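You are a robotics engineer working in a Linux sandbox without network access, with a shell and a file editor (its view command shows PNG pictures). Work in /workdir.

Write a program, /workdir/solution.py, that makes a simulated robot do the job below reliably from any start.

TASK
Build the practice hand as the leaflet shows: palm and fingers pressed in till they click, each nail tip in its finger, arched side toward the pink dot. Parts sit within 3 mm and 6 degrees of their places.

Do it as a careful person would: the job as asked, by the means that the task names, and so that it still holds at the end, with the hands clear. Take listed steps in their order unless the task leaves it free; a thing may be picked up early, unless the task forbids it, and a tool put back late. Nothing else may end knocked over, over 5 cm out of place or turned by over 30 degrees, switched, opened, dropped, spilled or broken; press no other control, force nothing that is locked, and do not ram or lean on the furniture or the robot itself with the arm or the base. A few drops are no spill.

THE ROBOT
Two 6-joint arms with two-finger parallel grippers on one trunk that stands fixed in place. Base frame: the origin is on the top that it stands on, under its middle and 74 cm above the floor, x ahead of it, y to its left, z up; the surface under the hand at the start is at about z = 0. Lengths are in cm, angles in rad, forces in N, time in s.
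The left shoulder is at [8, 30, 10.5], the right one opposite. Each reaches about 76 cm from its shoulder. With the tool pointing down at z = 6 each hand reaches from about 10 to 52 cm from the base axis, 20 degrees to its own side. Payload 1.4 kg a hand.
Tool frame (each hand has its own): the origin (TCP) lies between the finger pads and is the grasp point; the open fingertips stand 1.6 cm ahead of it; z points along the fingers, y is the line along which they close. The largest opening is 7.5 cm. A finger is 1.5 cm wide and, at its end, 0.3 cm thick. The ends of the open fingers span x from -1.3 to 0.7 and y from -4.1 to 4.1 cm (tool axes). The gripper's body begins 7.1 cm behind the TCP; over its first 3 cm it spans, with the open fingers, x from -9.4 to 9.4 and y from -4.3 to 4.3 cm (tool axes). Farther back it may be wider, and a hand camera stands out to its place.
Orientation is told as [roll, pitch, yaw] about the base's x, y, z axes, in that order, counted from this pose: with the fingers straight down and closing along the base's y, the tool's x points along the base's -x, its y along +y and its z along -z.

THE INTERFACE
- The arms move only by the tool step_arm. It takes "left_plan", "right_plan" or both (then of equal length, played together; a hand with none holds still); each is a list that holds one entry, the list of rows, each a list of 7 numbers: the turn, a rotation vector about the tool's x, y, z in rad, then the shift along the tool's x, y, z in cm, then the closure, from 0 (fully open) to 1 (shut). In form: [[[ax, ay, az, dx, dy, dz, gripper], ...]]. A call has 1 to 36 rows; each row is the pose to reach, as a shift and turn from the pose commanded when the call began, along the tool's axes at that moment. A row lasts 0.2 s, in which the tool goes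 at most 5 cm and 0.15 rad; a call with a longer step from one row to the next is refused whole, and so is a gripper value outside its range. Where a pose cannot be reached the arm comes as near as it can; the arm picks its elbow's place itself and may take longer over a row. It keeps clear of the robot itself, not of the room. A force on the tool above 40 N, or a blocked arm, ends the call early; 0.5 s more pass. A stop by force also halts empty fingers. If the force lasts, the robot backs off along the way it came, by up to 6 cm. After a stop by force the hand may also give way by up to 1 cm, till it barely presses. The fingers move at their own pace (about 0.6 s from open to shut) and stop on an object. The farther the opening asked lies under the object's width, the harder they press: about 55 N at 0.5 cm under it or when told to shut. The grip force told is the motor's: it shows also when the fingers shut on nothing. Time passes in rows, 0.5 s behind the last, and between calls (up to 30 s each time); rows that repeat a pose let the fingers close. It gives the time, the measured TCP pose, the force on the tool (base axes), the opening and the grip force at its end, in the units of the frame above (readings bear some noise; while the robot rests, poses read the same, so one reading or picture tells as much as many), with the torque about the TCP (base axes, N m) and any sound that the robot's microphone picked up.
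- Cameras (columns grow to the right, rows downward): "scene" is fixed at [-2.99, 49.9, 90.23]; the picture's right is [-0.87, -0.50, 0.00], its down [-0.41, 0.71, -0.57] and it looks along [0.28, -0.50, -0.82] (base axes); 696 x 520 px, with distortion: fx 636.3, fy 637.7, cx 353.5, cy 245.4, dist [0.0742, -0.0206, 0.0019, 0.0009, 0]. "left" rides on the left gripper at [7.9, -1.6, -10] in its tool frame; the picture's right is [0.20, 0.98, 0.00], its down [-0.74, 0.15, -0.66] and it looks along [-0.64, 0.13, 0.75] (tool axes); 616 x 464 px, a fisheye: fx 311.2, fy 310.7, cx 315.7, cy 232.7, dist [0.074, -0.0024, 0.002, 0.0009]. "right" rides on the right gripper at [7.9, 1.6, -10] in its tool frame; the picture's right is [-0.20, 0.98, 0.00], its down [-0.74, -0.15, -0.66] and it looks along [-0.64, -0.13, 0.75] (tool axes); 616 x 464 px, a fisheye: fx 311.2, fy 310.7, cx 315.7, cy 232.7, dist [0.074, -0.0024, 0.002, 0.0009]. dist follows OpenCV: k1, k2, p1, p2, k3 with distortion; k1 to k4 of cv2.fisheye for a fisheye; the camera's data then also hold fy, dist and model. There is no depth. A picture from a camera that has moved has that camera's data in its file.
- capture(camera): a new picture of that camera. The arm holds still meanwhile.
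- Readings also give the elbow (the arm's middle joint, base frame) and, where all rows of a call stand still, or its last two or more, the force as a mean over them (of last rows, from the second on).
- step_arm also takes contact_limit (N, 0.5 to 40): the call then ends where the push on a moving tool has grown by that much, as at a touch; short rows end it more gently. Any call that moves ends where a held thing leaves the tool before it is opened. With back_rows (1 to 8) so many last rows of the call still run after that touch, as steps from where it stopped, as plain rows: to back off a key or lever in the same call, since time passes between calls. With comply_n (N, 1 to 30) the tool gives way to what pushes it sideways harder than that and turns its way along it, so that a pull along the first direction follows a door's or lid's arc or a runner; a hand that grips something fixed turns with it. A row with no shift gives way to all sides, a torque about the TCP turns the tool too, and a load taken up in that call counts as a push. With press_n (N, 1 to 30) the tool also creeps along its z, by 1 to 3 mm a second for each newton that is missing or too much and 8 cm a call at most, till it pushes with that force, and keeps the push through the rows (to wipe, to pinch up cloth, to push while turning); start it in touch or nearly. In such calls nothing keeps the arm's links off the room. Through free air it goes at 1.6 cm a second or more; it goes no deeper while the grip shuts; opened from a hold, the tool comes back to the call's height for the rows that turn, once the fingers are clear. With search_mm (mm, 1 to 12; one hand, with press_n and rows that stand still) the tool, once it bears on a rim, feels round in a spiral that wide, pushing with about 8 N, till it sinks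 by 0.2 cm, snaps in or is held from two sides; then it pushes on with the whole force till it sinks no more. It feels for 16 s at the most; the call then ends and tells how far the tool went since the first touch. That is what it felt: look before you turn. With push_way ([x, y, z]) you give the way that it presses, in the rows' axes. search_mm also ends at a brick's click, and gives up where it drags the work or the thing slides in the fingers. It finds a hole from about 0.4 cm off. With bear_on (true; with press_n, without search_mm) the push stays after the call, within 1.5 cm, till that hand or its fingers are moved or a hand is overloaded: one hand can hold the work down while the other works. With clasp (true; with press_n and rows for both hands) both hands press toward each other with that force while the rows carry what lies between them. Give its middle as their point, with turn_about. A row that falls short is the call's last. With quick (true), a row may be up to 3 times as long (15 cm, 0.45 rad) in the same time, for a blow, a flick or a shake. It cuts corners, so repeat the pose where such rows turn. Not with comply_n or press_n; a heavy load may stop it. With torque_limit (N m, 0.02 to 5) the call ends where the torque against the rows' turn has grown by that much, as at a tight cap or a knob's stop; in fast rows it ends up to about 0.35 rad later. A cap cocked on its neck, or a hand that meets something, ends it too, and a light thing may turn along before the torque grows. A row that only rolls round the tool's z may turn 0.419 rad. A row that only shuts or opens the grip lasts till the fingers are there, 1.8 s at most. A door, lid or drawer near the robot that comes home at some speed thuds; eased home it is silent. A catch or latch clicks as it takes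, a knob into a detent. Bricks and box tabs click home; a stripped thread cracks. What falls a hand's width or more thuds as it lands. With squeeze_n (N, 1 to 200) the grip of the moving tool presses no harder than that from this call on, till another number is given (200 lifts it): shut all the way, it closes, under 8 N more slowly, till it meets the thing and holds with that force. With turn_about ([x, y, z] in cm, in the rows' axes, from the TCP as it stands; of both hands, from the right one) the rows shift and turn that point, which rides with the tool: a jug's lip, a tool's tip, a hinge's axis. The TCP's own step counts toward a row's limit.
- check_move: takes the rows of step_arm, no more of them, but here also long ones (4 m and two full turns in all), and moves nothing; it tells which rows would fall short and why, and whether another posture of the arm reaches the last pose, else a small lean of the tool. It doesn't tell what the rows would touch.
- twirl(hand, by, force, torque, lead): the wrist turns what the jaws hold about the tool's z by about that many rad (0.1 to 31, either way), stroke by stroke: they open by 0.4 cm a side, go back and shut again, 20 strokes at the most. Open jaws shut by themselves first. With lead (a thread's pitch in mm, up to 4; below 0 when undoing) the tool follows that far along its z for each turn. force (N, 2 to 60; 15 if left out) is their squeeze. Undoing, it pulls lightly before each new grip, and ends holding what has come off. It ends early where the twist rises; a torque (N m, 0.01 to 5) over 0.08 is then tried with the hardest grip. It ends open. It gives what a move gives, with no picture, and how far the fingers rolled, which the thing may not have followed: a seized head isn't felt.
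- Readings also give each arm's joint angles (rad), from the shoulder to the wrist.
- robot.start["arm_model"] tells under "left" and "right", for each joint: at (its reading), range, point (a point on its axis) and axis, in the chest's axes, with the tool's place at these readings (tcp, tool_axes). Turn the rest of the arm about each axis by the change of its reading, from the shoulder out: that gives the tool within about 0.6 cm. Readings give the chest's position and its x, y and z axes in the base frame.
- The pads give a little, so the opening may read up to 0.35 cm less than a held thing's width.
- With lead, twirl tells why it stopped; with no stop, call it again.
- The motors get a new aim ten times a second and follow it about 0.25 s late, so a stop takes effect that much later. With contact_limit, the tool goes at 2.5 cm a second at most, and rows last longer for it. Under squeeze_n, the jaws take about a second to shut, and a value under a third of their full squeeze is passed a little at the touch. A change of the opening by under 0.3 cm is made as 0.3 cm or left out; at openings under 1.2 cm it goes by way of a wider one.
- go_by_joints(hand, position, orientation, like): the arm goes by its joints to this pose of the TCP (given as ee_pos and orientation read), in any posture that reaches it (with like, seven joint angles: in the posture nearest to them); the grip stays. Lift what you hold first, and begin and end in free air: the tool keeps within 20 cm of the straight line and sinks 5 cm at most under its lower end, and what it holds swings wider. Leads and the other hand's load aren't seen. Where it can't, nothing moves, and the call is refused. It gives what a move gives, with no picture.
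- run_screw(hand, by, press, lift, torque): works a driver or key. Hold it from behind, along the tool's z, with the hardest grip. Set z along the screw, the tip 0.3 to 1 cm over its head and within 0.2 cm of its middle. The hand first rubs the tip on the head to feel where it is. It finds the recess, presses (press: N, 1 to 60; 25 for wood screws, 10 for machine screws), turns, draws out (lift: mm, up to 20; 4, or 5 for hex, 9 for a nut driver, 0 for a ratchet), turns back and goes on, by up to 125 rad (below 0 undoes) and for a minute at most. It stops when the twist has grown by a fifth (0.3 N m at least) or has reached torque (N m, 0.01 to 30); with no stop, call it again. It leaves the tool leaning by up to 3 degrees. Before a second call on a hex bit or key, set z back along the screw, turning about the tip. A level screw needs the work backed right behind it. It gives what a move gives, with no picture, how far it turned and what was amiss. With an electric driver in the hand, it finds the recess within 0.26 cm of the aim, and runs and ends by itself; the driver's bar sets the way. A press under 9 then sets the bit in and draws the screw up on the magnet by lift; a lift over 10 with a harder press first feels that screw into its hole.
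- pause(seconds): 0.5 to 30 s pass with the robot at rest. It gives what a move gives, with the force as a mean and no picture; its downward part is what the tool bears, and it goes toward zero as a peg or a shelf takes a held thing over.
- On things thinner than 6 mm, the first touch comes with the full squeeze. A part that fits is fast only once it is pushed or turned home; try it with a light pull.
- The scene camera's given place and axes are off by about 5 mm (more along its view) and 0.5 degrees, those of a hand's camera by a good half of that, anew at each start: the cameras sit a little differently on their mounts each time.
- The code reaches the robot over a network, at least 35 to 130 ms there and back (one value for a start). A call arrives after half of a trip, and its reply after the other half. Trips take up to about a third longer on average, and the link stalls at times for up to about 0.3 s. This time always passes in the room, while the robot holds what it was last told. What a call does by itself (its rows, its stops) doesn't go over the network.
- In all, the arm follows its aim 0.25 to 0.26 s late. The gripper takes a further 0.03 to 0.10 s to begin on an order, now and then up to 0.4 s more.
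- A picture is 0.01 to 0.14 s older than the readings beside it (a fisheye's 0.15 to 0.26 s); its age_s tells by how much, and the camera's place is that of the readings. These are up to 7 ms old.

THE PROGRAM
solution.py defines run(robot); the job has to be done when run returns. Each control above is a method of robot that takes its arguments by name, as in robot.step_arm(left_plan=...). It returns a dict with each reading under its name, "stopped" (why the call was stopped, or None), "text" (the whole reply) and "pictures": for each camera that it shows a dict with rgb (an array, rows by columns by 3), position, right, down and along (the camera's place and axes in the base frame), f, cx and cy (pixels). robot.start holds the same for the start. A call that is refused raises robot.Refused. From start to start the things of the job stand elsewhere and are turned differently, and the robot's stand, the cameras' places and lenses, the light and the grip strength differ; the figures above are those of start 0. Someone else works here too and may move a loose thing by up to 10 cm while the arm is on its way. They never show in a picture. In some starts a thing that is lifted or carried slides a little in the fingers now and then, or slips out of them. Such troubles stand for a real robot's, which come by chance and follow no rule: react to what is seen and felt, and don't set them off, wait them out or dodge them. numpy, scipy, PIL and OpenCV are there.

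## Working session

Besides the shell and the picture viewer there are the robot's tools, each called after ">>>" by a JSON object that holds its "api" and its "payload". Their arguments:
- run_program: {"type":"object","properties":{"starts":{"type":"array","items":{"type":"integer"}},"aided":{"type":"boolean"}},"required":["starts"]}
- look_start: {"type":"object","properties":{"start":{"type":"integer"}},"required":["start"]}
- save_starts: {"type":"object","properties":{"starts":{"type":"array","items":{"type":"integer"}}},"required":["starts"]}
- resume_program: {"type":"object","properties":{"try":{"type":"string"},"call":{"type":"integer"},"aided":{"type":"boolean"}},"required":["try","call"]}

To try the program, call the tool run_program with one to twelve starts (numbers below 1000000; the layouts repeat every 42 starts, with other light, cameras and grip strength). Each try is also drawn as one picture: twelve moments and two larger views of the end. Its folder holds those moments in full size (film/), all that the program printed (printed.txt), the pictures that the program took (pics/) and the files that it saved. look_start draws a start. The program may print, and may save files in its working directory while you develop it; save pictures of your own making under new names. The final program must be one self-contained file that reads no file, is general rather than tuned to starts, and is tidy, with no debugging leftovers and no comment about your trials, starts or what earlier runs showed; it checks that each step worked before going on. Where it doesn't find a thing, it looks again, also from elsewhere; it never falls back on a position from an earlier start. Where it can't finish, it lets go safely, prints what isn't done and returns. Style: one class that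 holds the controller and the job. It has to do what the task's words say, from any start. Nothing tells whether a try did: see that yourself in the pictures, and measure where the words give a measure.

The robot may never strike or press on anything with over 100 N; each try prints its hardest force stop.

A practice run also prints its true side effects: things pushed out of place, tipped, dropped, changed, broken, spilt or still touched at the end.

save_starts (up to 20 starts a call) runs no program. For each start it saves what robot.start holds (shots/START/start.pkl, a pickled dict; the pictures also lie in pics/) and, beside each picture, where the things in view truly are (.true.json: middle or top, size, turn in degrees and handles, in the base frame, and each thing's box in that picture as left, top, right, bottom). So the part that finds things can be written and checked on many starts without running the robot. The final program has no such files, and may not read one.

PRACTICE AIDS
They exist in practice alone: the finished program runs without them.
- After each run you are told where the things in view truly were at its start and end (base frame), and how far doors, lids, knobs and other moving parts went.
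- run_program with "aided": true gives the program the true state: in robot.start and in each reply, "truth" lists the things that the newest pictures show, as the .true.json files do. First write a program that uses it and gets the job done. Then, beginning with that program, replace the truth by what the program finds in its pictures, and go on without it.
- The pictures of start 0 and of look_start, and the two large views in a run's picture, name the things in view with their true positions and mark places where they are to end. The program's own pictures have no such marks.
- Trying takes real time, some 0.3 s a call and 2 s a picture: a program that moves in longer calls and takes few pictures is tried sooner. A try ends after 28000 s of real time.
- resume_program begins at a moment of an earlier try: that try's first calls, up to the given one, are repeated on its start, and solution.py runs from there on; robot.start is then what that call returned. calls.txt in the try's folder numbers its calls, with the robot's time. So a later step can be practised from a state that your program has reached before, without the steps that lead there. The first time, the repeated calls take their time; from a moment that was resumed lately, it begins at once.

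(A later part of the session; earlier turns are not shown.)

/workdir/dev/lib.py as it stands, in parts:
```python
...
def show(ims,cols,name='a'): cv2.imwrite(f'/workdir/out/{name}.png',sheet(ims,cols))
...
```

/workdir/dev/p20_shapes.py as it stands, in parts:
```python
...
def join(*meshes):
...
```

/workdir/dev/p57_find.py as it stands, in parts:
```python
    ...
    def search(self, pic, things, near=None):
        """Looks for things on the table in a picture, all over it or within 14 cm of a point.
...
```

>>> {"api": "run_program", "payload": {"starts": [27,7,4,0,13,1,5,19], "aided": true}}

```text
start 27: the program ran to its end; ended at 1959 s after 1104 calls; force stops 0; side effects: none; picture: runs/032_start27/film.png
truly, at the start (base frame, cm): wrist cuff middle [37.2, 24.9, 0.5], turned 23.0 degrees; wrist piece middle [17.1, 27.8, 1.5], turned 66.0 degrees; yellow nail tip middle [23.0, -8.4, 2.2], turned -83.0 degrees; purple nail tip middle [24.7, -21.9, 2.2], turned -83.0 degrees; teal nail tip middle [23.5, -11.8, 2.2], turned -83.0 degrees; blue nail tip middle [24.3, -18.5, 2.2], turned -83.0 degrees; red nail tip middle [23.9, -15.2, 2.2], turned -83.0 degrees; palm middle [15.6, 10.0, 1.7], turned -34.0 degrees; long finger middle [39.2, -25.8, 5.3], turned -94.0 degrees; medium finger middle [40.0, -13.2, 4.8], turned -94.0 degrees; medium finger middle [39.4, -21.6, 4.8], turned -94.0 degrees; short finger middle [30.9, -17.5, 0.9], turned -147.0 degrees; thumb middle [35.0, -2.9, 0.9], turned -103.0 degrees; finger rack middle [39.7, -17.4, 0.9], turned -94.0 degrees; practice hand leaflet middle [62.6, -23.4, 13.3], turned -85.0 degrees; hand stand middle [31.0, 10.0, 3.8], turned -90.0 degrees
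truly, at the end (base frame, cm): wrist cuff middle [31.0, 10.0, 1.9], turned -90.0 degrees; wrist piece middle [31.0, 10.0, 3.9], turned 90.0 degrees; yellow nail tip middle [30.7, 11.1, 21.1], turned -91.0 degrees; purple nail tip middle [30.7, 13.3, 20.0], turned -86.0 degrees; teal nail tip middle [30.7, 9.0, 20.0], turned -90.0 degrees; blue nail tip middle [30.7, 6.8, 18.5], turned -89.0 degrees; red nail tip middle [30.7, 17.2, 14.7], turned -88.0 degrees; palm middle [31.0, 11.3, 9.4], turned -90.0 degrees; long finger middle [31.0, 11.1, 16.9], turned -90.0 degrees; medium finger middle [31.0, 13.3, 16.4], turned -88.0 degrees; medium finger middle [31.0, 8.9, 16.4], turned -90.0 degrees; short finger middle [31.0, 6.7, 15.6], turned -90.0 degrees; thumb middle [31.0, 16.6, 11.8], turned -90.0 degrees; finger rack middle [39.7, -17.4, 0.9], turned -94.0 degrees; tip rack middle [24.0, -15.3, 0.7], turned -83.0 degrees
middle finger: the middle finger doesn't go into its place
middle finger: the middle finger doesn't go into its place
middle finger: the middle finger doesn't go into its place
middle finger: the middle finger doesn't go into its place
middle finger: the middle finger doesn't go into its place
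short finger: the jaws don't get to the short finger
short finger: the jaws don't get to the short finger
short finger: the jaws don't get to the short finger
The hand is built.
== checkpoint blue nail: call 1102 t=1943

start 7: the program ran to its end; ended at 1593 s after 792 calls; force stops 0; side effects: none; picture: runs/032_start7/film.png
truly, at the start (base frame, cm): wrist piece middle [15.8, 24.2, 1.5], turned -80.0 degrees; yellow nail tip middle [27.3, 1.9, 2.2], turned -87.0 degrees; purple nail tip middle [27.9, -11.7, 2.2], turned -87.0 degrees; blue nail tip middle [27.7, -8.3, 2.2], turned -87.0 degrees; red nail tip middle [27.6, -4.9, 2.2], turned -87.0 degrees; palm middle [33.9, 39.3, 1.7], turned -149.0 degrees; long finger middle [43.8, -20.7, 5.3], turned -67.0 degrees; medium finger middle [39.0, -9.1, 4.8], turned -67.0 degrees; medium finger middle [42.2, -16.8, 4.8], turned -67.0 degrees; short finger middle [44.3, 3.8, 0.9], turned -111.0 degrees; thumb middle [15.9, -6.8, 0.9], turned -129.0 degrees; hand stand middle [36.0, 15.0, 3.8], turned -90.0 degrees; finger rack middle [40.6, -12.9, 0.9], turned -67.0 degrees; tip rack middle [27.6, -4.9, 0.7], turned -87.0 degrees; practice hand leaflet middle [68.1, -16.7, 13.3], turned -81.0 degrees
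truly, at the end (base frame, cm): wrist cuff middle [36.0, 15.0, 1.9], turned -90.0 degrees; wrist piece middle [36.0, 15.0, 3.9], turned 91.0 degrees; yellow nail tip middle [27.3, 1.9, 2.2], turned -87.0 degrees; purple nail tip middle [27.9, -11.7, 2.2], turned -87.0 degrees; teal nail tip middle [27.4, -1.5, 2.2], turned -87.0 degrees; blue nail tip middle [27.7, -8.3, 2.2], turned -87.0 degrees; red nail tip middle [27.6, -4.9, 2.2], turned -87.0 degrees; palm middle [36.0, 16.3, 9.4], turned -90.0 degrees; long finger middle [36.0, 16.1, 16.9], turned -91.0 degrees; medium finger middle [36.0, 18.3, 16.4], turned -90.0 degrees; medium finger middle [36.0, 13.9, 16.4], turned -90.0 degrees; short finger middle [36.0, 11.7, 15.6], turned 91.0 degrees; thumb middle [36.0, 21.6, 11.8], turned -89.0 degrees; hand stand middle [36.0, 15.0, 3.8], turned -90.0 degrees
palm: the palm slipped out of the left hand
index finger: the jaws don't get to the index finger
short finger: the jaws don't get to the short finger
the short finger couldn't be put in its place
Not done: short finger, red nail, purple nail, yellow nail, teal nail, blue nail
== checkpoint thumb: call 493 t=920

start 4: the program ran to its end; ended at 1541 s after 773 calls; force stops 0; side effects: none; picture: runs/032_start4/film.png
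truly, at the start (base frame, cm): wrist cuff middle [34.9, 40.8, 0.5], turned -5.0 degrees; wrist piece middle [24.4, 16.1, 1.5], turned 47.0 degrees; yellow nail tip middle [29.8, -15.7, 2.2], turned -98.0 degrees; purple nail tip middle [27.8, -29.1, 2.2], turned -98.0 degrees; teal nail tip middle [29.3, -19.1, 2.2], turned -98.0 degrees; blue nail tip middle [28.3, -25.8, 2.2], turned -98.0 degrees; red nail tip middle [28.8, -22.4, 2.2], turned -98.0 degrees; palm middle [44.0, 24.1, 1.7], turned -141.0 degrees; long finger middle [41.4, -24.7, 5.3], turned -84.0 degrees; medium finger middle [40.1, -12.2, 4.8], turned -84.0 degrees; medium finger middle [41.0, -20.5, 4.8], turned -84.0 degrees; short finger middle [49.5, -14.5, 0.9], turned 128.0 degrees; thumb middle [24.2, 4.2, 0.9], turned -119.0 degrees; finger rack middle [40.6, -16.4, 0.9], turned -84.0 degrees; tip rack middle [28.8, -22.4, 0.7], turned -98.0 degrees; practice hand leaflet middle [65.9, -28.4, 13.3], turned -89.0 degrees
truly, at the end (base frame, cm): wrist cuff middle [36.0, 5.0, 1.9], turned -90.0 degrees; wrist piece middle [36.0, 5.0, 3.9], turned -91.0 degrees; yellow nail tip middle [29.8, -15.7, 2.2], turned -98.0 degrees; purple nail tip middle [27.8, -29.1, 2.2], turned -98.0 degrees; teal nail tip middle [29.3, -19.1, 2.2], turned -98.0 degrees; blue nail tip middle [28.3, -25.8, 2.2], turned -98.0 degrees; red nail tip middle [28.8, -22.4, 2.2], turned -98.0 degrees; palm middle [36.0, 6.3, 9.4], turned -90.0 degrees; long finger middle [36.0, 6.1, 16.9], turned -90.0 degrees; medium finger middle [36.0, 8.3, 16.4], turned -89.0 degrees; medium finger middle [31.6, 2.8, 2.3], turned 53.0 degrees; short finger middle [49.5, -14.5, 0.9], turned 128.0 degrees; thumb middle [24.2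, 4.2, 0.9], turned -119.0 degrees; tip rack middle [28.8, -22.4, 0.7], turned -98.0 degrees; finger rack middle [40.5, -16.4, 0.9], turned -84.0 degrees
palm: the palm slipped out of the left hand
palm: the palm doesn't show in its place
ring finger: the ring finger doesn't go into its place
ring finger: the ring finger doesn't show in its place
ring finger: the ring finger doesn't show in its place
ring finger: the ring finger wasn't found
ring finger: the ring finger wasn't found
the ring finger couldn't be put in its place
Not done: ring finger, thumb, short finger, red nail, purple nail, yellow nail, teal nail, blue nail
== checkpoint middle finger: call 447 t=791

start 0: the program ran to its end; ended at 1542 s after 879 calls; force stops 0; side effects: none; picture: runs/032_start0/film.png
truly, at the start (base frame, cm): wrist cuff middle [35.6, 35.4, 0.5], turned -117.0 degrees; wrist piece middle [53.6, 34.1, 1.5], turned 43.0 degrees; yellow nail tip middle [18.4, -3.9, 2.2], turned -92.0 degrees; purple nail tip middle [17.8, -17.5, 2.2], turned -92.0 degrees; teal nail tip middle [18.2, -7.3, 2.2], turned -92.0 degrees; blue nail tip middle [17.9, -14.1, 2.2], turned -92.0 degrees; red nail tip middle [18.1, -10.7, 2.2], turned -92.0 degrees; palm middle [21.9, 19.9, 1.7], turned -116.0 degrees; long finger middle [38.9, -19.7, 5.3], turned -103.0 degrees; medium finger middle [41.7, -7.5, 4.8], turned -103.0 degrees; medium finger middle [39.9, -15.7, 4.8], turned -103.0 degrees; short finger middle [21.5, 8.3, 0.9], turned -76.0 degrees; thumb middle [34.0, -32.4, 0.9], turned -21.0 degrees; finger rack middle [40.8, -11.6, 0.9], turned -103.0 degrees; hand stand middle [36.0, 10.0, 3.8], turned -90.0 degrees; practice hand leaflet middle [61.5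, -7.4, 13.3], turned -88.0 degrees
truly, at the end (base frame, cm): wrist cuff middle [37.8, 8.7, 1.9], turned 113.0 degrees; wrist piece middle [37.8, 8.7, 3.9], turned -66.0 degrees; yellow nail tip middle [37.1, 9.6, 21.1], turned -68.0 degrees; purple nail tip middle [36.3, 11.6, 20.0], turned -65.0 degrees; teal nail tip middle [37.9, 7.6, 20.0], turned -66.0 degrees; blue nail tip middle [38.8, 5.5, 18.5], turned -66.0 degrees; red nail tip middle [34.9, 15.1, 14.7], turned -67.0 degrees; palm middle [37.3, 9.9, 9.4], turned -68.0 degrees; long finger middle [37.4, 9.7, 16.9], turned -69.0 degrees; medium finger middle [36.6, 11.7, 16.4], turned -66.0 degrees; medium finger middle [38.2, 7.7, 16.4], turned -66.0 degrees; short finger middle [39.0, 5.6, 15.6], turned -68.0 degrees; thumb middle [35.4, 14.8, 11.8], turned -68.0 degrees
short finger: the short finger doesn't go into its place
short finger: the palm isn't where it was
The hand is built.
== checkpoint blue nail: call 877 t=1534

start 13: the program ran to its end; ended at 1876 s after 1059 calls; force stops 0; side effects: none; picture: runs/032_start13/film.png
truly, at the start (base frame, cm): wrist cuff middle [48.3, 33.2, 0.5], turned 93.0 degrees; wrist piece middle [31.2, 45.7, 1.5], turned 27.0 degrees; yellow nail tip middle [34.7, 3.4, 2.2], turned -99.0 degrees; purple nail tip middle [32.5, -10.0, 2.2], turned -99.0 degrees; teal nail tip middle [34.2, 0.1, 2.2], turned -99.0 degrees; blue nail tip middle [33.1, -6.6, 2.2], turned -99.0 degrees; red nail tip middle [33.6, -3.3, 2.2], turned -99.0 degrees; palm middle [15.4, 49.2, 1.7], turned -139.0 degrees; long finger middle [41.4, -6.9, 5.3], turned -103.0 degrees; medium finger middle [44.2, 5.3, 4.8], turned -103.0 degrees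; medium finger middle [42.3, -2.9, 4.8], turned -103.0 degrees; short finger middle [15.3, 5.0, 0.9], turned -47.0 degrees; thumb middle [49.2, 20.1, 0.9], turned -171.0 degrees; hand stand middle [36.0, 25.0, 3.8], turned -90.0 degrees; tip rack middle [33.6, -3.3, 0.7], turned -99.0 degrees; finger rack middle [43.3, 1.2, 0.9], turned -103.0 degrees
truly, at the end (base frame, cm): wrist cuff middle [36.1, 25.1, 1.9], turned 90.0 degrees; wrist piece middle [36.1, 25.1, 3.9], turned -91.0 degrees; yellow nail tip middle [34.7, 3.4, 2.2], turned -99.0 degrees; purple nail tip middle [32.5, -10.0, 2.2], turned -99.0 degrees; teal nail tip middle [34.2, 0.1, 2.2], turned -99.0 degrees; blue nail tip middle [33.1, -6.6, 2.2], turned -99.0 degrees; red nail tip middle [33.6, -3.3, 2.2], turned -99.0 degrees; palm middle [36.1, 26.4, 9.4], turned -89.0 degrees; long finger middle [36.1, 26.2, 16.9], turned -90.0 degrees; medium finger middle [36.1, 28.4, 16.4], turned -91.0 degrees; medium finger middle [36.1, 24.0, 16.4], turned -89.0 degrees; short finger middle [26.8, -27.4, 0.9], turned -179.0 degrees; thumb middle [36.0, 31.6, 11.8], turned -88.0 degrees; hand stand middle [36.1, 25.1, 3.8], turned -90.0 degrees
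short finger: the short finger doesn't go into its place
short finger: the short finger doesn't go into its place
short finger: the short finger doesn't go into its place
short finger: the short finger doesn't go into its place
short finger: the short finger doesn't go into its place
short finger: no way to set the short finger down
short finger: the short finger doesn't go into its place
short finger: the short finger doesn't go into its place
the short finger couldn't be put in its place
Not done: short finger, red nail, purple nail, yellow nail, teal nail, blue nail
== checkpoint thumb: call 520 t=957

start 1: the program ran to its end; ended at 1361 s after 723 calls; force stops 0; side effects: none; picture: runs/032_start1/film.png
truly, at the start (base frame, cm): wrist cuff middle [47.4, 7.4, 0.5], turned 66.0 degrees; wrist piece middle [42.4, 28.6, 1.5], turned 21.0 degrees; yellow nail tip middle [29.1, -11.0, 2.2], turned -85.0 degrees; purple nail tip middle [30.4, -24.5, 2.2], turned -85.0 degrees; teal nail tip middle [29.4, -14.3, 2.2], turned -85.0 degrees; blue nail tip middle [30.1, -21.1, 2.2], turned -85.0 degrees; red nail tip middle [29.7, -17.7, 2.2], turned -85.0 degrees; palm middle [18.5, -3.5, 1.7], turned -30.0 degrees; long finger middle [40.9, -25.4, 5.3], turned -98.0 degrees; medium finger middle [42.7, -12.9, 4.8], turned -98.0 degrees; medium finger middle [41.5, -21.2, 4.8], turned -98.0 degrees; short finger middle [49.7, -18.3, 0.9], turned 159.0 degrees; thumb middle [30.9, 27.3, 0.9], turned 23.0 degrees; finger rack middle [42.1, -17.1, 0.9], turned -98.0 degrees; tip rack middle [29.7, -17.7, 0.7], turned -85.0 degrees; hand stand middle [36.0, 5.0, 3.8], turned -90.0 degrees
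truly, at the end (base frame, cm): wrist cuff middle [36.0, 5.0, 1.9], turned 89.0 degrees; wrist piece middle [36.0, 5.0, 3.9], turned -88.0 degrees; purple nail tip middle [30.4, -24.5, 2.2], turned -85.0 degrees; teal nail tip middle [29.4, -14.3, 2.2], turned -85.0 degrees; blue nail tip middle [30.1, -21.1, 2.2], turned -85.0 degrees; red nail tip middle [29.7, -17.7, 2.2], turned -85.0 degrees; palm middle [36.0, 6.3, 9.4], turned -90.0 degrees; long finger middle [36.0, 6.1, 16.9], turned -90.0 degrees; medium finger middle [36.0, 8.3, 16.4], turned -92.0 degrees; medium finger middle [36.0, 3.9, 16.4], turned -90.0 degrees; short finger middle [18.6, 24.5, 0.9], turned 42.0 degrees; thumb middle [36.0, 11.5, 11.8], turned -90.0 degrees; tip rack middle [29.7, -17.7, 0.7], turned -85.0 degrees; finger rack middle [42.1, -17.1, 0.9], turned -99.0 degrees
short finger: the short finger doesn't go into its place
the short finger couldn't be put in its place
Not done: short finger, red nail, purple nail, yellow nail, teal nail, blue nail
== checkpoint thumb: call 431 t=813

start 5: the program ran to its end; ended at 2263 s after 1159 calls; force stops 0; side effects: none; picture: runs/032_start5/film.png
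truly, at the start (base frame, cm): wrist cuff middle [4.1, 11.6, 0.5], turned 76.0 degrees; wrist piece middle [10.9, -7.1, 1.5], turned -6.0 degrees; yellow nail tip middle [36.3, -20.6, 2.2], turned -19.0 degrees; purple nail tip middle [49.2, -25.0, 2.2], turned -19.0 degrees; teal nail tip middle [39.5, -21.7, 2.2], turned -19.0 degrees; blue nail tip middle [46.0, -23.9, 2.2], turned -19.0 degrees; red nail tip middle [42.7, -22.8, 2.2], turned -19.0 degrees; palm middle [14.7, 7.4, 1.7], turned 30.0 degrees; long finger middle [53.4, -19.5, 5.3], turned -52.0 degrees; medium finger middle [45.6, -9.6, 4.8], turned -52.0 degrees; medium finger middle [50.8, -16.2, 4.8], turned -52.0 degrees; short finger middle [61.7, -12.8, 0.9], turned 105.0 degrees; thumb middle [46.6, 6.7, 0.9], turned -142.0 degrees; tip rack middle [42.7, -22.8, 0.7], turned -19.0 degrees; finger rack middle [48.2, -12.9, 0.9], turned -52.0 degrees; hand stand middle [29.0, 0.7, 3.8], turned -45.0 degrees
truly, at the end (base frame, cm): wrist cuff middle [29.0, 0.8, 1.9], turned 135.0 degrees; wrist piece middle [29.0, 0.8, 3.9], turned -44.0 degrees; yellow nail tip middle [36.3, -20.6, 2.2], turned -19.0 degrees; purple nail tip middle [49.2, -25.0, 2.2], turned -19.0 degrees; teal nail tip middle [39.5, -21.7, 2.2], turned -19.0 degrees; blue nail tip middle [46.0, -23.9, 2.2], turned -19.0 degrees; red nail tip middle [42.7, -22.8, 2.2], turned -19.0 degrees; palm middle [28.1, 1.7, 9.4], turned -46.0 degrees; long finger middle [28.2, 1.6, 16.9], turned -47.0 degrees; medium finger middle [26.7, 3.1, 16.4], turned -44.0 degrees; medium finger middle [29.8, 0.0, 16.4], turned -45.0 degrees; short finger middle [36.2, -35.4, 0.9], turned -92.0 degrees; thumb middle [24.4, 5.5, 11.8],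 turned -46.0 degrees; tip rack middle [42.7, -22.8, 0.7], turned -19.0 degrees
cuff: the cuff wasn't found
cuff: the left arm didn't get all the way
wrist piece: the left arm didn't get all the way
thumb: the jaws don't get to the thumb
thumb: the jaws didn't close on the thumb
short finger: the short finger doesn't go into its place
short finger: the short finger doesn't go into its place
short finger: the short finger doesn't go into its place
the short finger couldn't be put in its place
Not done: short finger, red nail, purple nail, yellow nail, teal nail, blue nail
== checkpoint thumb: call 774 t=1552

start 19: the program ran to its end; ended at 1384 s after 770 calls; force stops 0; side effects: none; picture: runs/032_start19/film.png
truly, at the start (base frame, cm): wrist cuff middle [38.6, 25.7, 0.5], turned -124.0 degrees; wrist piece middle [20.6, 33.9, 1.5], turned -98.0 degrees; yellow nail tip middle [27.3, -10.4, 2.2], turned -90.0 degrees; purple nail tip middle [27.3, -24.0, 2.2], turned -90.0 degrees; teal nail tip middle [27.3, -13.8, 2.2], turned -90.0 degrees; blue nail tip middle [27.3, -20.6, 2.2], turned -90.0 degrees; red nail tip middle [27.3, -17.2, 2.2], turned -90.0 degrees; palm middle [51.3, 3.3, 1.7], turned -81.0 degrees; long finger middle [41.4, -27.8, 5.3], turned -77.0 degrees; medium finger middle [38.5, -15.5, 4.8], turned -77.0 degrees; medium finger middle [40.4, -23.7, 4.8], turned -77.0 degrees; short finger middle [23.6, 5.8, 0.9], turned -178.0 degrees; thumb middle [19.8, -9.5, 0.9], turned 154.0 degrees; finger rack middle [39.5, -19.6, 0.9], turned -77.0 degrees; tip rack middle [27.3, -17.2, 0.7], turned -90.0 degrees; practice hand leaflet middle [61.4, -29.1, 13.3], turned -80.0 degrees
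truly, at the end (base frame, cm): wrist cuff middle [36.0, 5.0, 1.9], turned 90.0 degrees; wrist piece middle [36.0, 5.0, 3.9], turned 91.0 degrees; yellow nail tip middle [35.7, 6.1, 21.1], turned -92.0 degrees; purple nail tip middle [35.7, 8.3, 20.0], turned -93.0 degrees; teal nail tip middle [35.7, 3.9, 20.0], turned -89.0 degrees; blue nail tip middle [35.7, 1.7, 18.5], turned -89.0 degrees; red nail tip middle [35.6, 12.1, 14.7], turned -90.0 degrees; palm middle [36.0, 6.3, 9.4], turned -90.0 degrees; long finger middle [36.0, 6.1, 16.9], turned -90.0 degrees; medium finger middle [36.0, 8.3, 16.4], turned -90.0 degrees; medium finger middle [36.0, 3.9, 16.4], turned -90.0 degrees; short finger middle [36.0, 1.7, 15.6], turned -90.0 degrees; thumb middle [36.0, 11.5, 11.8], turned -89.0 degrees; finger rack middle [39.5, -19.6, 0.9], turned -77.0 degrees; tip rack middle [27.4, -17.3, 0.7], turned -89.0 degrees; practice hand leaflet middle [61.4, -29.1, 13.3], turned -80.0 degrees
short finger: the jaws don't get to the short finger
short finger: the jaws don't get to the short finger
short finger: the jaws don't get to the short finger
The hand is built.
== checkpoint blue nail: call 768 t=1373
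```

```bash
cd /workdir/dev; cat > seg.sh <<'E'
#!/bin/bash
# seg.sh run_startK from_checkpoint [lines]
sed -E 's/ [lr]:[a-z ]{3,4}[0-9]+\/[0-9]+//g' /workdir/runs/$1/log.txt | awk -v a="== checkpoint $2" 'index($0,a)==1{f=1} f' | sed -E 's/ +/ /g; s/close_in miss/ci/; s/ strain / s/' | awk '{ if ($1=="look" || $1=="ci") printf "%s;", $0; else print $0 }' | head -${3:-60} | cut -c1-${W:-260}
E
chmod +x seg.sh; ./seg.sh 032_start27 index 60
```

```text
== checkpoint index finger: call 260 t=494
pick middle finger right 1.9 tool z [-0.707 0. -0.707] y [-0. -1. 0.]
 look 49 finger q0.82 try0 s7; ci 2.2 [ 0.811 -0.794 -1.241]; ci 0 [-1.232 1.211 -0.062]; grasp width 1.71 1.8
 look 50 middle q0.67 try0 s0;held 1.6 False
 look 51 middle q0.76 try0 s14; look 52 middle q0.74 try0 s17; peck 0 miss ( 0.0 -0.2 -1.2|-0.0 0.0 -0.1) off ( -1.1 -1.7 1.1|-0.2 -0.2 -0.0)
 look 53 middle q0.74 try0 s10; peck 1 miss ( 0.0 0.3 5.1| 0.2 0.2 -0.2) off ( -0.0 0.0 -1.5|-0.0 0.2 -1.2)
 look 54 middle q0.74 try0 s11; peck 2 miss ( -0.4 -0.0 5.2| 0.0 0.4 -0.0) off ( -0.4 -0.1 -1.3|-0.1 0.3 -1.0)
 look 55 middle q0.75 try0 s9; peck 3 miss ( -0.6 -0.2 5.3| 0.2 0.3 0.1) off ( -0.6 -0.2 -1.2| 0.2 0.4 -0.7)
 look 56 middle q0.75 try0 s7; peck 4 miss ( -0.3 0.1 5.3| 0.2 0.2 0.1) off ( -0.2 0.1 -1.2| 0.2 0.1 -0.7)
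 look 57 middle q0.75 try0 s5; peck 5 miss ( -0.2 -0.1 5.3| 0.3 0.5 0.0) off ( -0.1 0.0 -1.2| 0.3 0.5 -0.4)
 look 58 middle q0.75 try0 s5; peck 6 miss ( -0.0 0.2 5.3| 0.2 0.5 0.0) off ( -0.1 0.1 -1.2| 0.2 0.4 -0.4)
 look 59 middle q0.75 try0 s5; peck 7 miss ( 1.7 -0.1 6.2| 0.5 0.6 0.1) off ( 1.6 -0.1 -0.4| 0.6 0.5 -0.1)
 look 60 middle q0.76 try0 s5; peck 8 miss ( -0.0 0.2 5.1| 0.5 0.4 0.1) off ( -0.1 0.2 -1.3| 0.5 0.3 -0.3)
 look 61 middle q0.75 try0 s5; peck 9 miss ( -0.1 0.4 5.3| 0.3 0.5 0.1) off ( -0.2 0.3 -1.3| 0.4 0.7 0.1)
 look 62 middle q0.75 try0 s4; peck 10 miss ( -0.1 -0.2 5.6| 0.4 0.4 -0.0) off ( -0.1 -0.1 -0.9| 0.5 0.4 0.3)
 look 63 middle q0.75 try0 s6; peck 11 miss ( -0.5 0.2 5.1| 0.3 0.4 -0.3) off ( -0.4 0.1 -1.3| 0.2 0.4 -0.6)
 look 64 middle q0.75 try0 s3; peck 12 miss ( -0.1 -0.2 5.6| 0.3 0.4 0.0) off ( -0.1 -0.1 -1.0| 0.5 0.5 0.3)
 look 65 middle q0.75 try0 s2; peck 13 miss ( -0.2 0.5 5.1| 0.5 0.6 0.0) off ( -0.1 0.2 -1.3| 0.3 0.4 -0.3)
middle finger: the middle finger doesn't go into its place
held 3.1 False
 look 66 middle q0.78 try0 s16; look 67 middle q0.75 try0 s14; peck 0 miss ( -0.4 0.2 -0.7|-0.1 -0.1 0.1) off ( -1.2 -0.8 1.6|-0.1 0.1 0.7)
 look 68 middle q0.74 try0 s5; peck 1 miss ( -0.5 -0.1 5.2| 0.6 0.4 -0.2) off ( -0.8 -0.3 -0.9| 0.3 0.4 -0.6)
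 look 69 middle q0.75 try0 s7; peck 2 miss ( -0.4 0.2 5.3| 0.6 0.5 0.2) off ( -0.4 0.1 -1.2| 0.6 0.3 -0.2)
 look 70 middle q0.75 try0 s7; peck 3 miss ( -0.0 0.2 5.5| 0.7 0.7 -0.2) off ( -0.2 0.1 -1.2| 0.7 0.6 -0.5)
 look 71 middle q0.76 try0 s11; peck 4 miss ( -0.7 -0.3 5.5| 0.6 0.8 -0.1) off ( -0.2 -0.1 -1.0| 0.6 0.6 -0.1)
 look 72 middle q0.75 try0 s8; peck 5 miss ( 0.2 0.3 5.3| 0.4 0.8 0.1) off ( 0.1 0.2 -1.3| 0.3 0.8 0.1)
 look 73 middle q0.75 try0 s4; peck 6 miss ( 0.9 -0.3 5.7| 0.7 0.6 0.2) off ( 0.7 -0.1 -0.9| 0.8 0.7 0.5)
 look 74 middle q0.75 try0 s5; peck 7 miss ( -0.4 0.6 5.2| 0.3 0.7 -0.0) off ( -0.2 0.3 -1.4| 0.2 0.5 -0.3)
 look 75 middle q0.76 try0 s3; peck 8 miss ( 0.0 0.0 5.1| 0.5 0.6 -0.1) off ( 0.1 0.1 -1.4| 0.5 0.6 -0.3)
 look 76 middle q0.76 try0 s4; peck 9 miss ( 0.3 -0.1 5.1| 0.7 0.8 0.1) off ( 0.1 0.1 -1.4| 0.8 0.8 0.1)
 look 77 middle q0.76 try0 s4; peck 10 miss ( 0.1 0.2 5.0| 0.5 0.6 -0.0) off ( -0.0 0.2 -1.4| 0.4 0.6 -0.1)
 look 78 middle q0.75 try0 s3; peck 11 miss ( -0.4 -0.1 5.0| 0.6 0.6 0.0) off ( -0.3 0.1 -1.4| 0.7 0.6 -0.1)
 look 79 middle q0.73 try0 s6; peck 12 miss ( 0.7 -1.0 6.1| 0.3 0.8 -0.2) off ( 1.0 -0.6 -0.6| 0.5 0.7 0.3)
 look 80 middle q0.76 try0 s7; peck 13 miss ( 0.0 0.7 5.4| 0.3 0.5 -0.0) off ( 0.1 0.1 -1.3| 0.1 0.5 -0.0)
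middle finger: the middle finger doesn't go into its place
held 4.5 False
 look 81 middle q0.78 try0 s13; look 82 middle q0.75 try0 s9; peck 0 miss ( -0.6 0.1 -2.4| 0.1 -0.2 0.0) off ( -1.6 -0.5 0.6| 0.2 0.1 0.5)
 look 83 middle q0.75 try0 s3; peck 1 miss ( -0.5 0.1 5.7| 0.4 0.6 -0.1) off ( -0.4 -0.2 -0.9| 0.1 0.5 -0.8)
 look 84 middle q0.76 try0 s3; peck 2 miss ( 0.1 0.3 5.4| 0.1 0.5 0.1) off ( 0.1 0.2 -1.2| 0.1 0.5 -0.3)
 look 85 middle q0.76 try0 s7; peck 3 miss ( -0.1 0.2 5.4| 0.3 0.5 0.1) off ( -0.0 0.2 -1.2| 0.3 0.5 -0.2)
 look 86 middle q0.76 try0 s3; peck 4 miss ( 0.0 0.4 5.3| 0.2 0.5 0.1) off ( -0.1 0.4 -1.3| 0.2 0.5 -0.1)
 look 87 middle q0.76 try0 s7; peck 5 miss ( -0.3 0.1 5.4| 0.2 0.9 -0.2) off ( -0.1 0.2 -1.2| 0.3 0.8 -0.2)
 look 88 middle q0.76 try0 s2; peck 6 miss ( -0.2 0.1 5.3| 0.3 0.4 -0.2) off ( -0.3 0.1 -1.2| 0.3 0.5 -0.2)
 look 89 middle q0.72 try0 s5; peck 7 miss ( 0.3 -0.4 5.8| 0.1 0.6 -0.0) off ( 0.5 -0.2 -0.7| 0.4 0.5 0.6)
 look 90 middle q0.76 try0 s3; peck 8 miss ( 0.5 0.3 5.2| 0.2 0.4 -0.1) off ( 0.3 0.0 -1.2| 0.0 0.4 -0.2)
 look 91 middle q0.76 try0 s2; peck 9 miss ( -0.1 0.1 5.1| 0.5 0.4 -0.3) off ( 0.1 0.1 -1.3| 0.5 0.3 -0.6)
 look 92 middle q0.77 try0 s2; peck 10 miss ( -0.1 0.2 5.1| 0.5 0.7 0.2) off ( -0.2 0.3 -1.4| 0.6 0.8 0.1)
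 look 93 middle q0.71 try0 s3; peck 11 miss ( -0.4 -0.8 5.9| 0.1 0.5 0.0) off ( -0.4 -0.5 -0.5| 0.4 0.5 0.5)
 look 94 middle q0.75 try0 s3; peck 12 miss ( -0.5 -0.6 6.0| 0.2 0.6 -0.1) off ( -0.1 -0.5 -0.5| 0.2 0.4 0.2)
 look 95 middle q0.75 try0 s4; peck 13 miss ( 0.1 0.9 5.0| 0.3 0.6 -0.0) off ( 0.3 0.4 -1.4|-0.0 0.4 -0.5)
middle finger: the middle finger doesn't go into its place
held 5.9 8.3
 look 96 middle q0.78 try0 s14; look 97 middle q0.76 try0 s11; peck 0 miss ( -0.7 0.3 -1.1|-0.3 -0.2 0.1) off ( -0.8 0.6 1.4|-0.3 -0.1 -0.4)
 look 98 middle q0.75 try0 s9; peck 1 miss ( 0.1 -0.2 5.3| 0.2 0.5 -0.1) off ( 0.3 0.1 -1.3| 0.3 0.4 -0.4)
 look 99 middle q0.75 try0 s4; peck 2 miss ( 0.4 0.1 5.3| 0.4 0.6 -0.3) off ( 0.3 0.2 -1.3| 0.5 0.6 -0.3)
 look 100 middle q0.75 try0 s4; peck 3 miss ( -0.1 0.2 5.1| 0.3 0.6 -0.0) off ( -0.1 0.3 -1.4| 0.3 0.6 -0.0)
 look 101 middle q0.75 try0 s3; peck 4 miss ( -0.4 -0.0 5.3| 0.3 0.6 -0.1) off ( -0.3 0.0 -1.2| 0.3 0.4 -0.0)
 look 102 middle q0.76 try0 s6; peck 5 miss ( -0.1 0.4 5.1| 0.3 0.4 -0.1) off ( -0.2 0.3 -1.4| 0.2 0.4 -0.2)
 look 103 middle q0.75 try0 s3; peck 6 miss ( -0.3 -0.2 5.5| 0.6 0.7 -0.1) off ( -0.4 -0.1 -1.1| 0.7 0.7 0.1)
 look 104 middle q0.76 try0 s6; peck 7 miss ( -0.2 0.2 5.1| 0.5 0.5 -0.1) off ( 0.1 0.2 -1.4| 0.5 0.4 -0.2)
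```

```bash
cd /workdir/dev; ./seg.sh 032_start27 index 400 | grep -v "^ look.*peck \([2-9]\|1[0-3]\) .*-[01]\.[0-9]|" | sed -n '14,60p' | cut -c1-220
```

```text
 look 83 middle q0.75 try0 s3; peck 1 miss ( -0.5 0.1 5.7| 0.4 0.6 -0.1) off ( -0.4 -0.2 -0.9| 0.1 0.5 -0.8)
middle finger: the middle finger doesn't go into its place
held 5.9 8.3
 look 96 middle q0.78 try0 s14; look 97 middle q0.76 try0 s11; peck 0 miss ( -0.7 0.3 -1.1|-0.3 -0.2 0.1) off ( -0.8 0.6 1.4|-0.3 -0.1 -0.4)
 look 98 middle q0.75 try0 s9; peck 1 miss ( 0.1 -0.2 5.3| 0.2 0.5 -0.1) off ( 0.3 0.1 -1.3| 0.3 0.4 -0.4)
middle finger: the middle finger doesn't go into its place
held 7.3 8.3
 look 111 middle q0.78 try0 s9; look 112 middle q0.77 try0 s5; peck 0 miss ( -0.5 0.3 -1.7| 0.2 -0.0 -0.1) off ( -1.0 -0.3 0.9| 0.0 -0.1 -0.8)
 look 113 middle q0.76 try0 s17; peck 1 miss ( -0.1 -0.0 4.8| 0.4 0.3 0.1) off ( -0.3 0.2 -1.3| 0.5 0.3 -0.4)
middle finger: the middle finger doesn't go into its place
held 8.7 8.3
 look 126 middle q0.78 try0 s1; look 127 middle q0.78 try0 s2; ci 2.2 [-0.368 -2.699 -0.905]; ci 2.2 [ 0.227 0.236 -0.514]; ci 0 [-0.96 -0.021 -0.191]; grasp width 1.67 1.8
 look 128 middle q0.81 try0 s2;held inf 5.0
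 look 129 middle q0.73 try0 s1; look 130 middle q0.71 try0 s2; ci 2.2 [-0.376 1.525 -1.623]; ci 0 [ 0.592 0.986 -0.548]; grasp width 1.67 1.8
 look 131 middle q0.71 try0 s5;held 2.5 False
 look 132 middle q0.77 try0 s15; look 133 middle q0.78 try0 s25; peck 0 miss ( 0.2 0.5 -3.1|-0.2 -0.4 -0.3) off ( -0.6 -0.4 0.1|-0.0 -0.3 0.1)
 look 134 middle q0.78 try0 s8; peck 1 miss ( 0.2 0.4 0.7| 0.0 -0.1 -0.0) off ( 0.1 0.3 -5.8| 0.0 -0.1 0.0)
 look 135 middle q0.78 try1 s43; down ( -0.4 -0.2 1.6| 0.4 0.3 0.3)
 press 10 c 0.62 [ 0.08 -0.343 1.235] []
 press 15 c 0.62 [-0.234 -0.452 1.252] []
 press 19 c 0.62 [ 0.225 -0.74 1.172] []
 ! 653 step_arm None {'heard': 'snap'}
 press 23 c 0.62 [-0.192 -0.303 -0.048] ['snap']
 look 136 middle q0.77 try1 s30; released ( -0.2 -0.1 0.3| 0.3 -0.1 0.9) ['snap']
== checkpoint middle finger: call 658 t=1116
pick ring finger right 1.5 tool z [-0.5 0. -0.866] y [-0. -1. 0.]
 look 137 finger q0.83 try0 s9; ci 2.2 [ 0.7 -0.878 -1.073]; ci 0 [ 0.405 -0.052 -0.843]; grasp width 1.67 1.8
 look 138 ring f q0.67 try0 s1;held 1.0 False
 look 139 ring f q0.74 try0 s14; look 140 ring f q0.66 try0 s11; peck 0 miss ( -0.1 -0.5 -2.5|-0.2 -0.2 -0.1) off ( -0.5 -1.0 0.9|-0.3 -0.1 0.3)
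 look 141 ring f q0.62 try5 s11; peck 1 miss ( 0.1 0.0 -0.8| 0.2 -0.1 -0.1) off ( 0.2 -0.3 -7.3| 0.1 -0.3 0.2)
 look 142 ring f q0.61 try5 s13; down ( -0.4 -0.2 1.4| 0.6 0.6 0.0)
 press 10 c 0.44 [-0.811 0.364 1.329] []
 press 15 c 0.44 [ 0.378 -0.429 0.986] []
 ! 693 step_arm None {'heard': 'snap'}
 press 19 c 0.44 [-0.234 0.012 -0.34 ] ['snap']
 look 143 ring f q0.66 try0 s13; released ( -0.2 -0.1 0.2| 0.3 0.2 -0.7) ['snap']
== checkpoint ring finger: call 698 t=1193
 search 144 thumb+2.4/78,2.4/80 short+1.9/53,1.8/51
 look 145 thumb q0.80 try0 s0;pick thumb right 4.8 tool z [-0.259 -0.966 0. ] y [-0.966 0.259 0. ]
 look 146 thumb q0.81 try0 s1; ci 2.2 [-0.179 0.386 -1.362]; ci 0 [-1.433 -1.981 -0.131]; ci 0 [0.053 2.009 0.272]; ci 0 [ 0.51 1.88 -0.346]; grasp width 1.49 1.8
 look 147 thumb q0.50 try5 s18;held inf 3.8
 look 148 thumb q0.57 try5 s19; look 149 thumb q0.58 try5 s13; ci 2.2 [-2.457 -0.124 -0.734]; ci 0 [-0.065 -0.153 1.16 ]; grasp width 1.71 1.8
 look 150 thumb q0.76 try0 s16;held 0.6 False
 look 151 thumb q0.73 try0 s18; look 152 thumb q0.72 try0 s29; peck 0 miss ( -0.3 -0.2 0.3|-0.2 -0.0 0.0) off ( 0.7 -0.9 3.4|-0.5 0.2 0.2)
 look 153 thumb q0.72 try0 s16; peck 1 miss ( -0.0 -0.2 0.0| 0.2 0.1 -0.1) off ( -0.3 -0.1 -6.5| 0.1 0.2 -0.1)
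 look 154 thumb q0.71 try0 s16; down ( 0.2 -0.3 1.1|-0.1 -0.2 0.1)
 press 10 c 0.28 [-0.083 -0.192 1.103] []
```

```bash
cd /workdir/dev; cat > pk.py <<'E'
import sys,re,glob
# pk.py run : z of pecks for each part
for f in sorted(glob.glob(f'/workdir/runs/{sys.argv[1]}*/log.txt')):
    out=[]; cur=''
    for l in open(f):
        if l.startswith('pick'): cur=l.split()[1][:2]+l.split()[-0 if 0 else (3 if l.split()[2] in('finger','nail','piece') else 2)][0]; out.append('\n  '+cur+':' if not out or not out[-1].startswith(cur) and 0 else ' | '+cur+':')
        m=re.search(r'peck (\d+) .*off \( *(\S+) +(\S+) +(\S+)\|',l)
        if m and m[1]!='0': out.append('%.0f'%(float(m[4])*10) if float(m[4])>-2.5 else 'IN')
        if m and m[1]=='0' and out and out[-1][-1]!=':': out.append('/')
        m=re.search(r'press (\d+).*\[(.*)\]$',l)
        if m and 'snap' in m[2]: out.append('s'+m[1])
        if l.startswith('   push'): out.append('TOP')
    print(f.split('/')[3],' '.join(out)[:900])
E
python pk.py 032
```

```text
032_start0 
  cul: IN  | wrl: IN  | pal: -14 -8 IN s23  | inl: IN s19  | mir: IN s19  | rir: -10 -10 IN s23  | thr: IN s19  | shl: 127 129 131 134 136 156 153 153 154 152 153 161 165 / IN s23  | rel: IN  | pul: IN  | yel: IN  | tel: IN  | bll: IN
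032_start1 
  cur: IN  | wrl: IN  | par: 4 IN s19  | inl: IN s15  | mir: IN s23  | rir: -7 IN s23  | thl: IN s23  | shr: -1 -11 -11 -5 -4 -5 2 -5 3 4 -2 0 -2  | shr:
032_start13 
  cul: IN  | wrl: IN  | pal: -10 IN TOP s20  | inl: IN s23  | mir: IN s19  | rir: 114 114 114 115 IN -1 -2 IN s19  | thl: IN s23  | shl: 3 2 -0 1 1 2 1 2 1 2 3 3 1 / -0 -2 -2 -1 0 -1 -2 -1 -1 -3 -1 -3 -4 / -3 -3 -4 -4 -4 -3 -4 -4 -4 -3 -2 -2 -1 / 104 101 IN -2 -3 -1 -3 -1 -0 -3 -1 -5 -1 / -4 -4 -4 -4 -5 -5 -5 -5 -4 -6 -6 -5 -5 / -3 -2 -4 -4 -3 -3 -2 -2 -3 -2 -3 -3 -3 / -0 0 -1 -0 -2 -1 -1 -2 -0 -1 -0 -1 -1
032_start19 
  cul: IN  | wrl: IN  | pal: 2 IN s19  | inl: IN s27  | mir: 4 -5 IN s15  | rir: IN s23  | thr: IN s19  | shl: IN s23  | rel: IN  | pur: IN  | yer: IN  | ter: IN  | blr: IN
032_start27 
  cul: IN  | wrl: IN  | par: IN s23  | inl: -12 IN s19  | mir: -15 -13 -12 -12 -12 -12 -4 -13 -13 -9 -13 -10 -13 / -9 -12 -12 -10 -13 -9 -14 -14 -14 -14 -14 -6 -13 / -9 -12 -12 -13 -12 -12 -7 -12 -13 -14 -5 -5 -14 / -13 -13 -14 -12 -14 -11 -14 -12 -6 -14 -16 -7 -14 / -13 -13 -13 -4 -13 -10 -15 -10 -11 -6 -15 -14 -14 / IN s23  | rir: IN s19  | thr: IN s23  | shl: -0 IN s15  | rel: IN  | pul: IN  | yer: IN  | ter: IN  | blr: IN
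032_start4 
  cul: IN  | wrl: IN  | pal: IN -24 IN IN  | pal: IN s19  | inl: 0 -13 IN s19  | mir: IN s15  | rir: -10 -10 -10 -5 -9 -9 -10 -10 -10 -10 -10 -9 -9 / 0 -7 -9 -1 -10 2 IN
032_start5 
  cur: IN  | wrl:  | wrl: -15 IN  | pal: -12 -11 -1 IN TOP s20  | inr: IN s19  | mir: IN s19  | ril: IN s27  | thl:  | thl: IN s19  | shr: 1 154 -3 -1 -3 -3 146 -2 -2 11 10 14 28 / -0 1 -2 -0 0 0 0 -2 1 1 2 -0 -0 / 1 133 137 126 8 -7 -7 126 124 8 137 140 10
032_start7 
  cul: IN  | wrl: IN  | pal:  | pal: -0 IN s19  | inl:  | inl: IN s15  | mir: -0 IN s19  | rir: 1 IN s15  | thr: IN s23  | shr:  | shl: -7 1 -8 IN TOP TOP TOP TOP TOP TOP TOP
```

```bash
cd /workdir/dev; for s in 1 7; do ./seg.sh 032_start$s thumb 50 | grep -v "peck \([3-9]\|1[0-3]\) " | cut -c1-330 | head -24; done
```

```text
== checkpoint thumb: call 431 t=813
 search 79 short+2.4/79,2.4/77
 look 80 short q0.79 try0 s3;pick short finger right 7.6 tool z [ 0.259 -0.966 0. ] y [-0.966 -0.259 0. ]
 look 81 short q0.80 try0 s9; ci 2.2 [-2.812 0.705 -2.796]; ci 2.2 [-0.919 2.149 0.735]; ci 0 [ 1.412 0.69 -2.153]; ci 0 [ 0.051 -0.604 -1.646]; ci 0 [-0.789 -1.888 -1.569]; ci 0 [ 2.775 1.369 -2.331]; ci 0 [ 0.665 0.128 -2.095]; grasp width 1.66 1.8
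 look 82 short q0.78 try0 s3;held inf 5.8
 look 83 short q0.79 try0 s1; look 84 short q0.65 try0 s3; ci 2.2 [-0.154 0.643 1.201]; ci 0 [-0.696 1.569 -0.908]; ci 0 [-0.749 1.819 0.357]; ci 0 [ 1.566 -1.971 -0.428]; ci 0 [-0.944 -1.018 0.16 ]; ci 0 [-0.254 -1.144 0.347]; grasp width 1.68 1.8
 look 85 short q0.67 try0 s5;held inf 9.1
 look 86 short q0.60 try5 s3; look 87 short q0.66 try0 s11; ci 2.2 [-1.514 -0.587 -0.672]; ci 0 [0.567 0.334 0.02 ]; grasp width 1.68 1.8
 look 88 short q0.64 try0 s1;held inf 5.7
 look 89 short q0.73 try0 s4; look 90 short q0.66 try0 s3; ci 2.2 [ 0.211 -1.056 -0.282]; ci 0 [-0.316 -1.612 -0.558]; grasp width 1.68 1.8
 look 91 short q0.66 try0 s5;held inf 9.1
 look 92 short q0.61 try5 s0; look 93 short q0.65 try0 s7; ci 2.2 [-1.612 0.851 -1.106]; ci 0 [0.832 1.052 0.199]; grasp width 1.66 1.8
 look 94 short q0.65 try0 s5;held inf 10.4
 look 95 short q0.80 try0 s1; look 96 short q0.70 try0 s4; ci 2.2 [-0.731 1.211 -0.983]; ci 0 [-2.714 -0.566 -0.377]; ci 0 [ 1.045 -3.575 0.805]; ci 0 [-1.508 1.057 -0.303]; grasp width 1.68 1.8
 look 97 short q0.63 try0 s6;held inf 7.3
 look 98 short q0.49 try5 s3; look 99 short q0.53 try5 s9; ci 2.2 [-3.418 -2.409 0.161]; ci 2.2 [-2.016 -1.357 -0.584]; ci 2.2 [ 2.319 4.758 -0.088]; ci 2.2 [-1.371 -2.914 0.502]; ci 0 [2.988 0.553 0.882]; ci 0 [-0.365 2.203 -0.303]; ci 0 [-2.432 -3.521 -0.634
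 look 100 short q0.62 try5 s6;held 2.9 False
 look 101 short q0.66 try0 s11; look 102 short q0.64 try0 s14; peck 0 miss ( -0.2 0.3 1.4| 0.3 -0.1 -0.1) off ( -0.9 -0.2 3.8| 0.1 -0.0 -0.6)
 look 103 short q0.61 try5 s7; peck 1 miss ( -0.5 -0.5 6.5| 1.1 0.9 0.7) off ( -0.6 -0.4 -0.1| 1.2 0.7 0.7)
 look 104 short q0.63 try0 s6; peck 2 miss ( -0.0 0.0 5.3| 0.9 0.6 0.3) off ( 0.1 0.1 -1.1| 1.0 0.5 0.4)
short finger: the short finger doesn't go into its place
held inf None
 search 116 short+2.3/74,2.3/74
 look 117 short q0.73 try0 s1;pick short finger right 6.4 tool z [0. 1. 0.] y [ 1. -0. 0.]
== checkpoint thumb: call 493 t=920
 search 88 short+2.5/79,2.4/79
 look 89 short q0.79 try0 s0;pick short finger right 100.9 tool z [-0.966 -0.259 -0. ] y [-0.259 0.966 0. ]
 look 90 short q0.70 try0 s3; ci 2.2 [-5.555 1.485 5.765]; ci 2.2 [-0.721 -1.956 1.124]; ci 0 [-1.221 -2.324 -2.597]; ci 0 [-0.97 5.497 1.448]; ci 0 [ 2.004 -2.572 -2.048]; ci 0 [-0.679 3.033 1.37 ]; ci 0 [ 0.183 -0.46 1.782]; grasp width 1.7 1.8
 look 91 short q0.60 try5 s1;held inf None
 search 92 short+2.4/79,2.4/79
 look 93 short q0.79 try0 s1;pick short finger left 5.8 tool z [-0.183 -0.683 0.707] y [ 0.966 -0.259 0. ]
 look 94 short q0.72 try0 s8; ci 2.2 [-0.412 -2.676 -1.165]; ci 0 [-0.686 -1.059 0.205]; grasp width 1.66 1.8
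 look 95 short q0.70 try0 s0;held inf 4.8
 look 96 short q0.70 try0 s0; look 97 short q0.63 try0 s7; ci 2.2 [-2.79 0.728 -1.259]; ci 0 [-0.317 -0.266 -0.418]; grasp width 1.7 1.8
 look 98 short q0.66 try0 s1;held 1.6 False
 look 99 short q0.64 try0 s29; look 100 short q0.67 try1 s69; peck 0 miss ( 0.1 -5.0 -3.0|-0.3 -0.4 0.7) off ( -0.1 -5.7 0.3|-0.1 0.1 1.4)
 look 101 short q0.67 try0 s16; peck 1 miss ( 0.2 0.1 5.9| 0.4 0.7 -0.1) off ( -0.0 -0.2 -0.7| 0.5 0.7 0.1)
 look 102 short q0.67 try0 s17; peck 2 miss ( -0.6 -1.8 6.4| 0.3 1.0 0.2) off ( -0.6 -1.8 0.1| 0.4 0.9 0.0)
 look 105 short q0.68 try0 s28; down ( -0.3 0.1 1.4| 1.4 0.1 0.8)
 press 10 c 0.61 [-0.451 -0.159 1.316] []
 press 15 c 0.61 [-0.453 -0.167 1.182] []
 press 19 c 0.61 [-0.502 0.004 1.23 ] []
 press 23 c 0.61 [ 0.545 -0.476 -0.083] []
 press 27 c 0.61 [ 0.049 -0.3 -0.137] []
 look 106 short q0.59 try5 s20; released ( 0.4 0.3 0.1| 1.3 0.3 -6.9) []
 push left 1.5 [-0.375 0.649 -0.661] [-0.331 0.573 0.75 ]
 look 107 short q0.49 try5 s12; ci 2.2 [-1.187 1.582 -0.117]; ci 0 [-0.778 0.154 0.977]; ci 0 [-1.403 -0.053 -1.443]; ci 0 [ 0.364 -0.352 0.22 ]; press 15 c 0.46 [-0.202 -0.289 0.699] []
 press 20 c 0.46 [0.1 0.152 0.663] []
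```

```bash
cd /workdir/dev; python - <<'E'
from lib import *
a=[cv2.imread(f'/workdir/runs/032_start1/l{n:03d}.jpg') for n in (80,81,82,83)]+[cv2.imread(f'/workdir/runs/032_start7/l{n:03d}.jpg') for n in (89,90,93,94)]
show([i[:,:400] for i in a],4)
E
```

```text
(no output)
```

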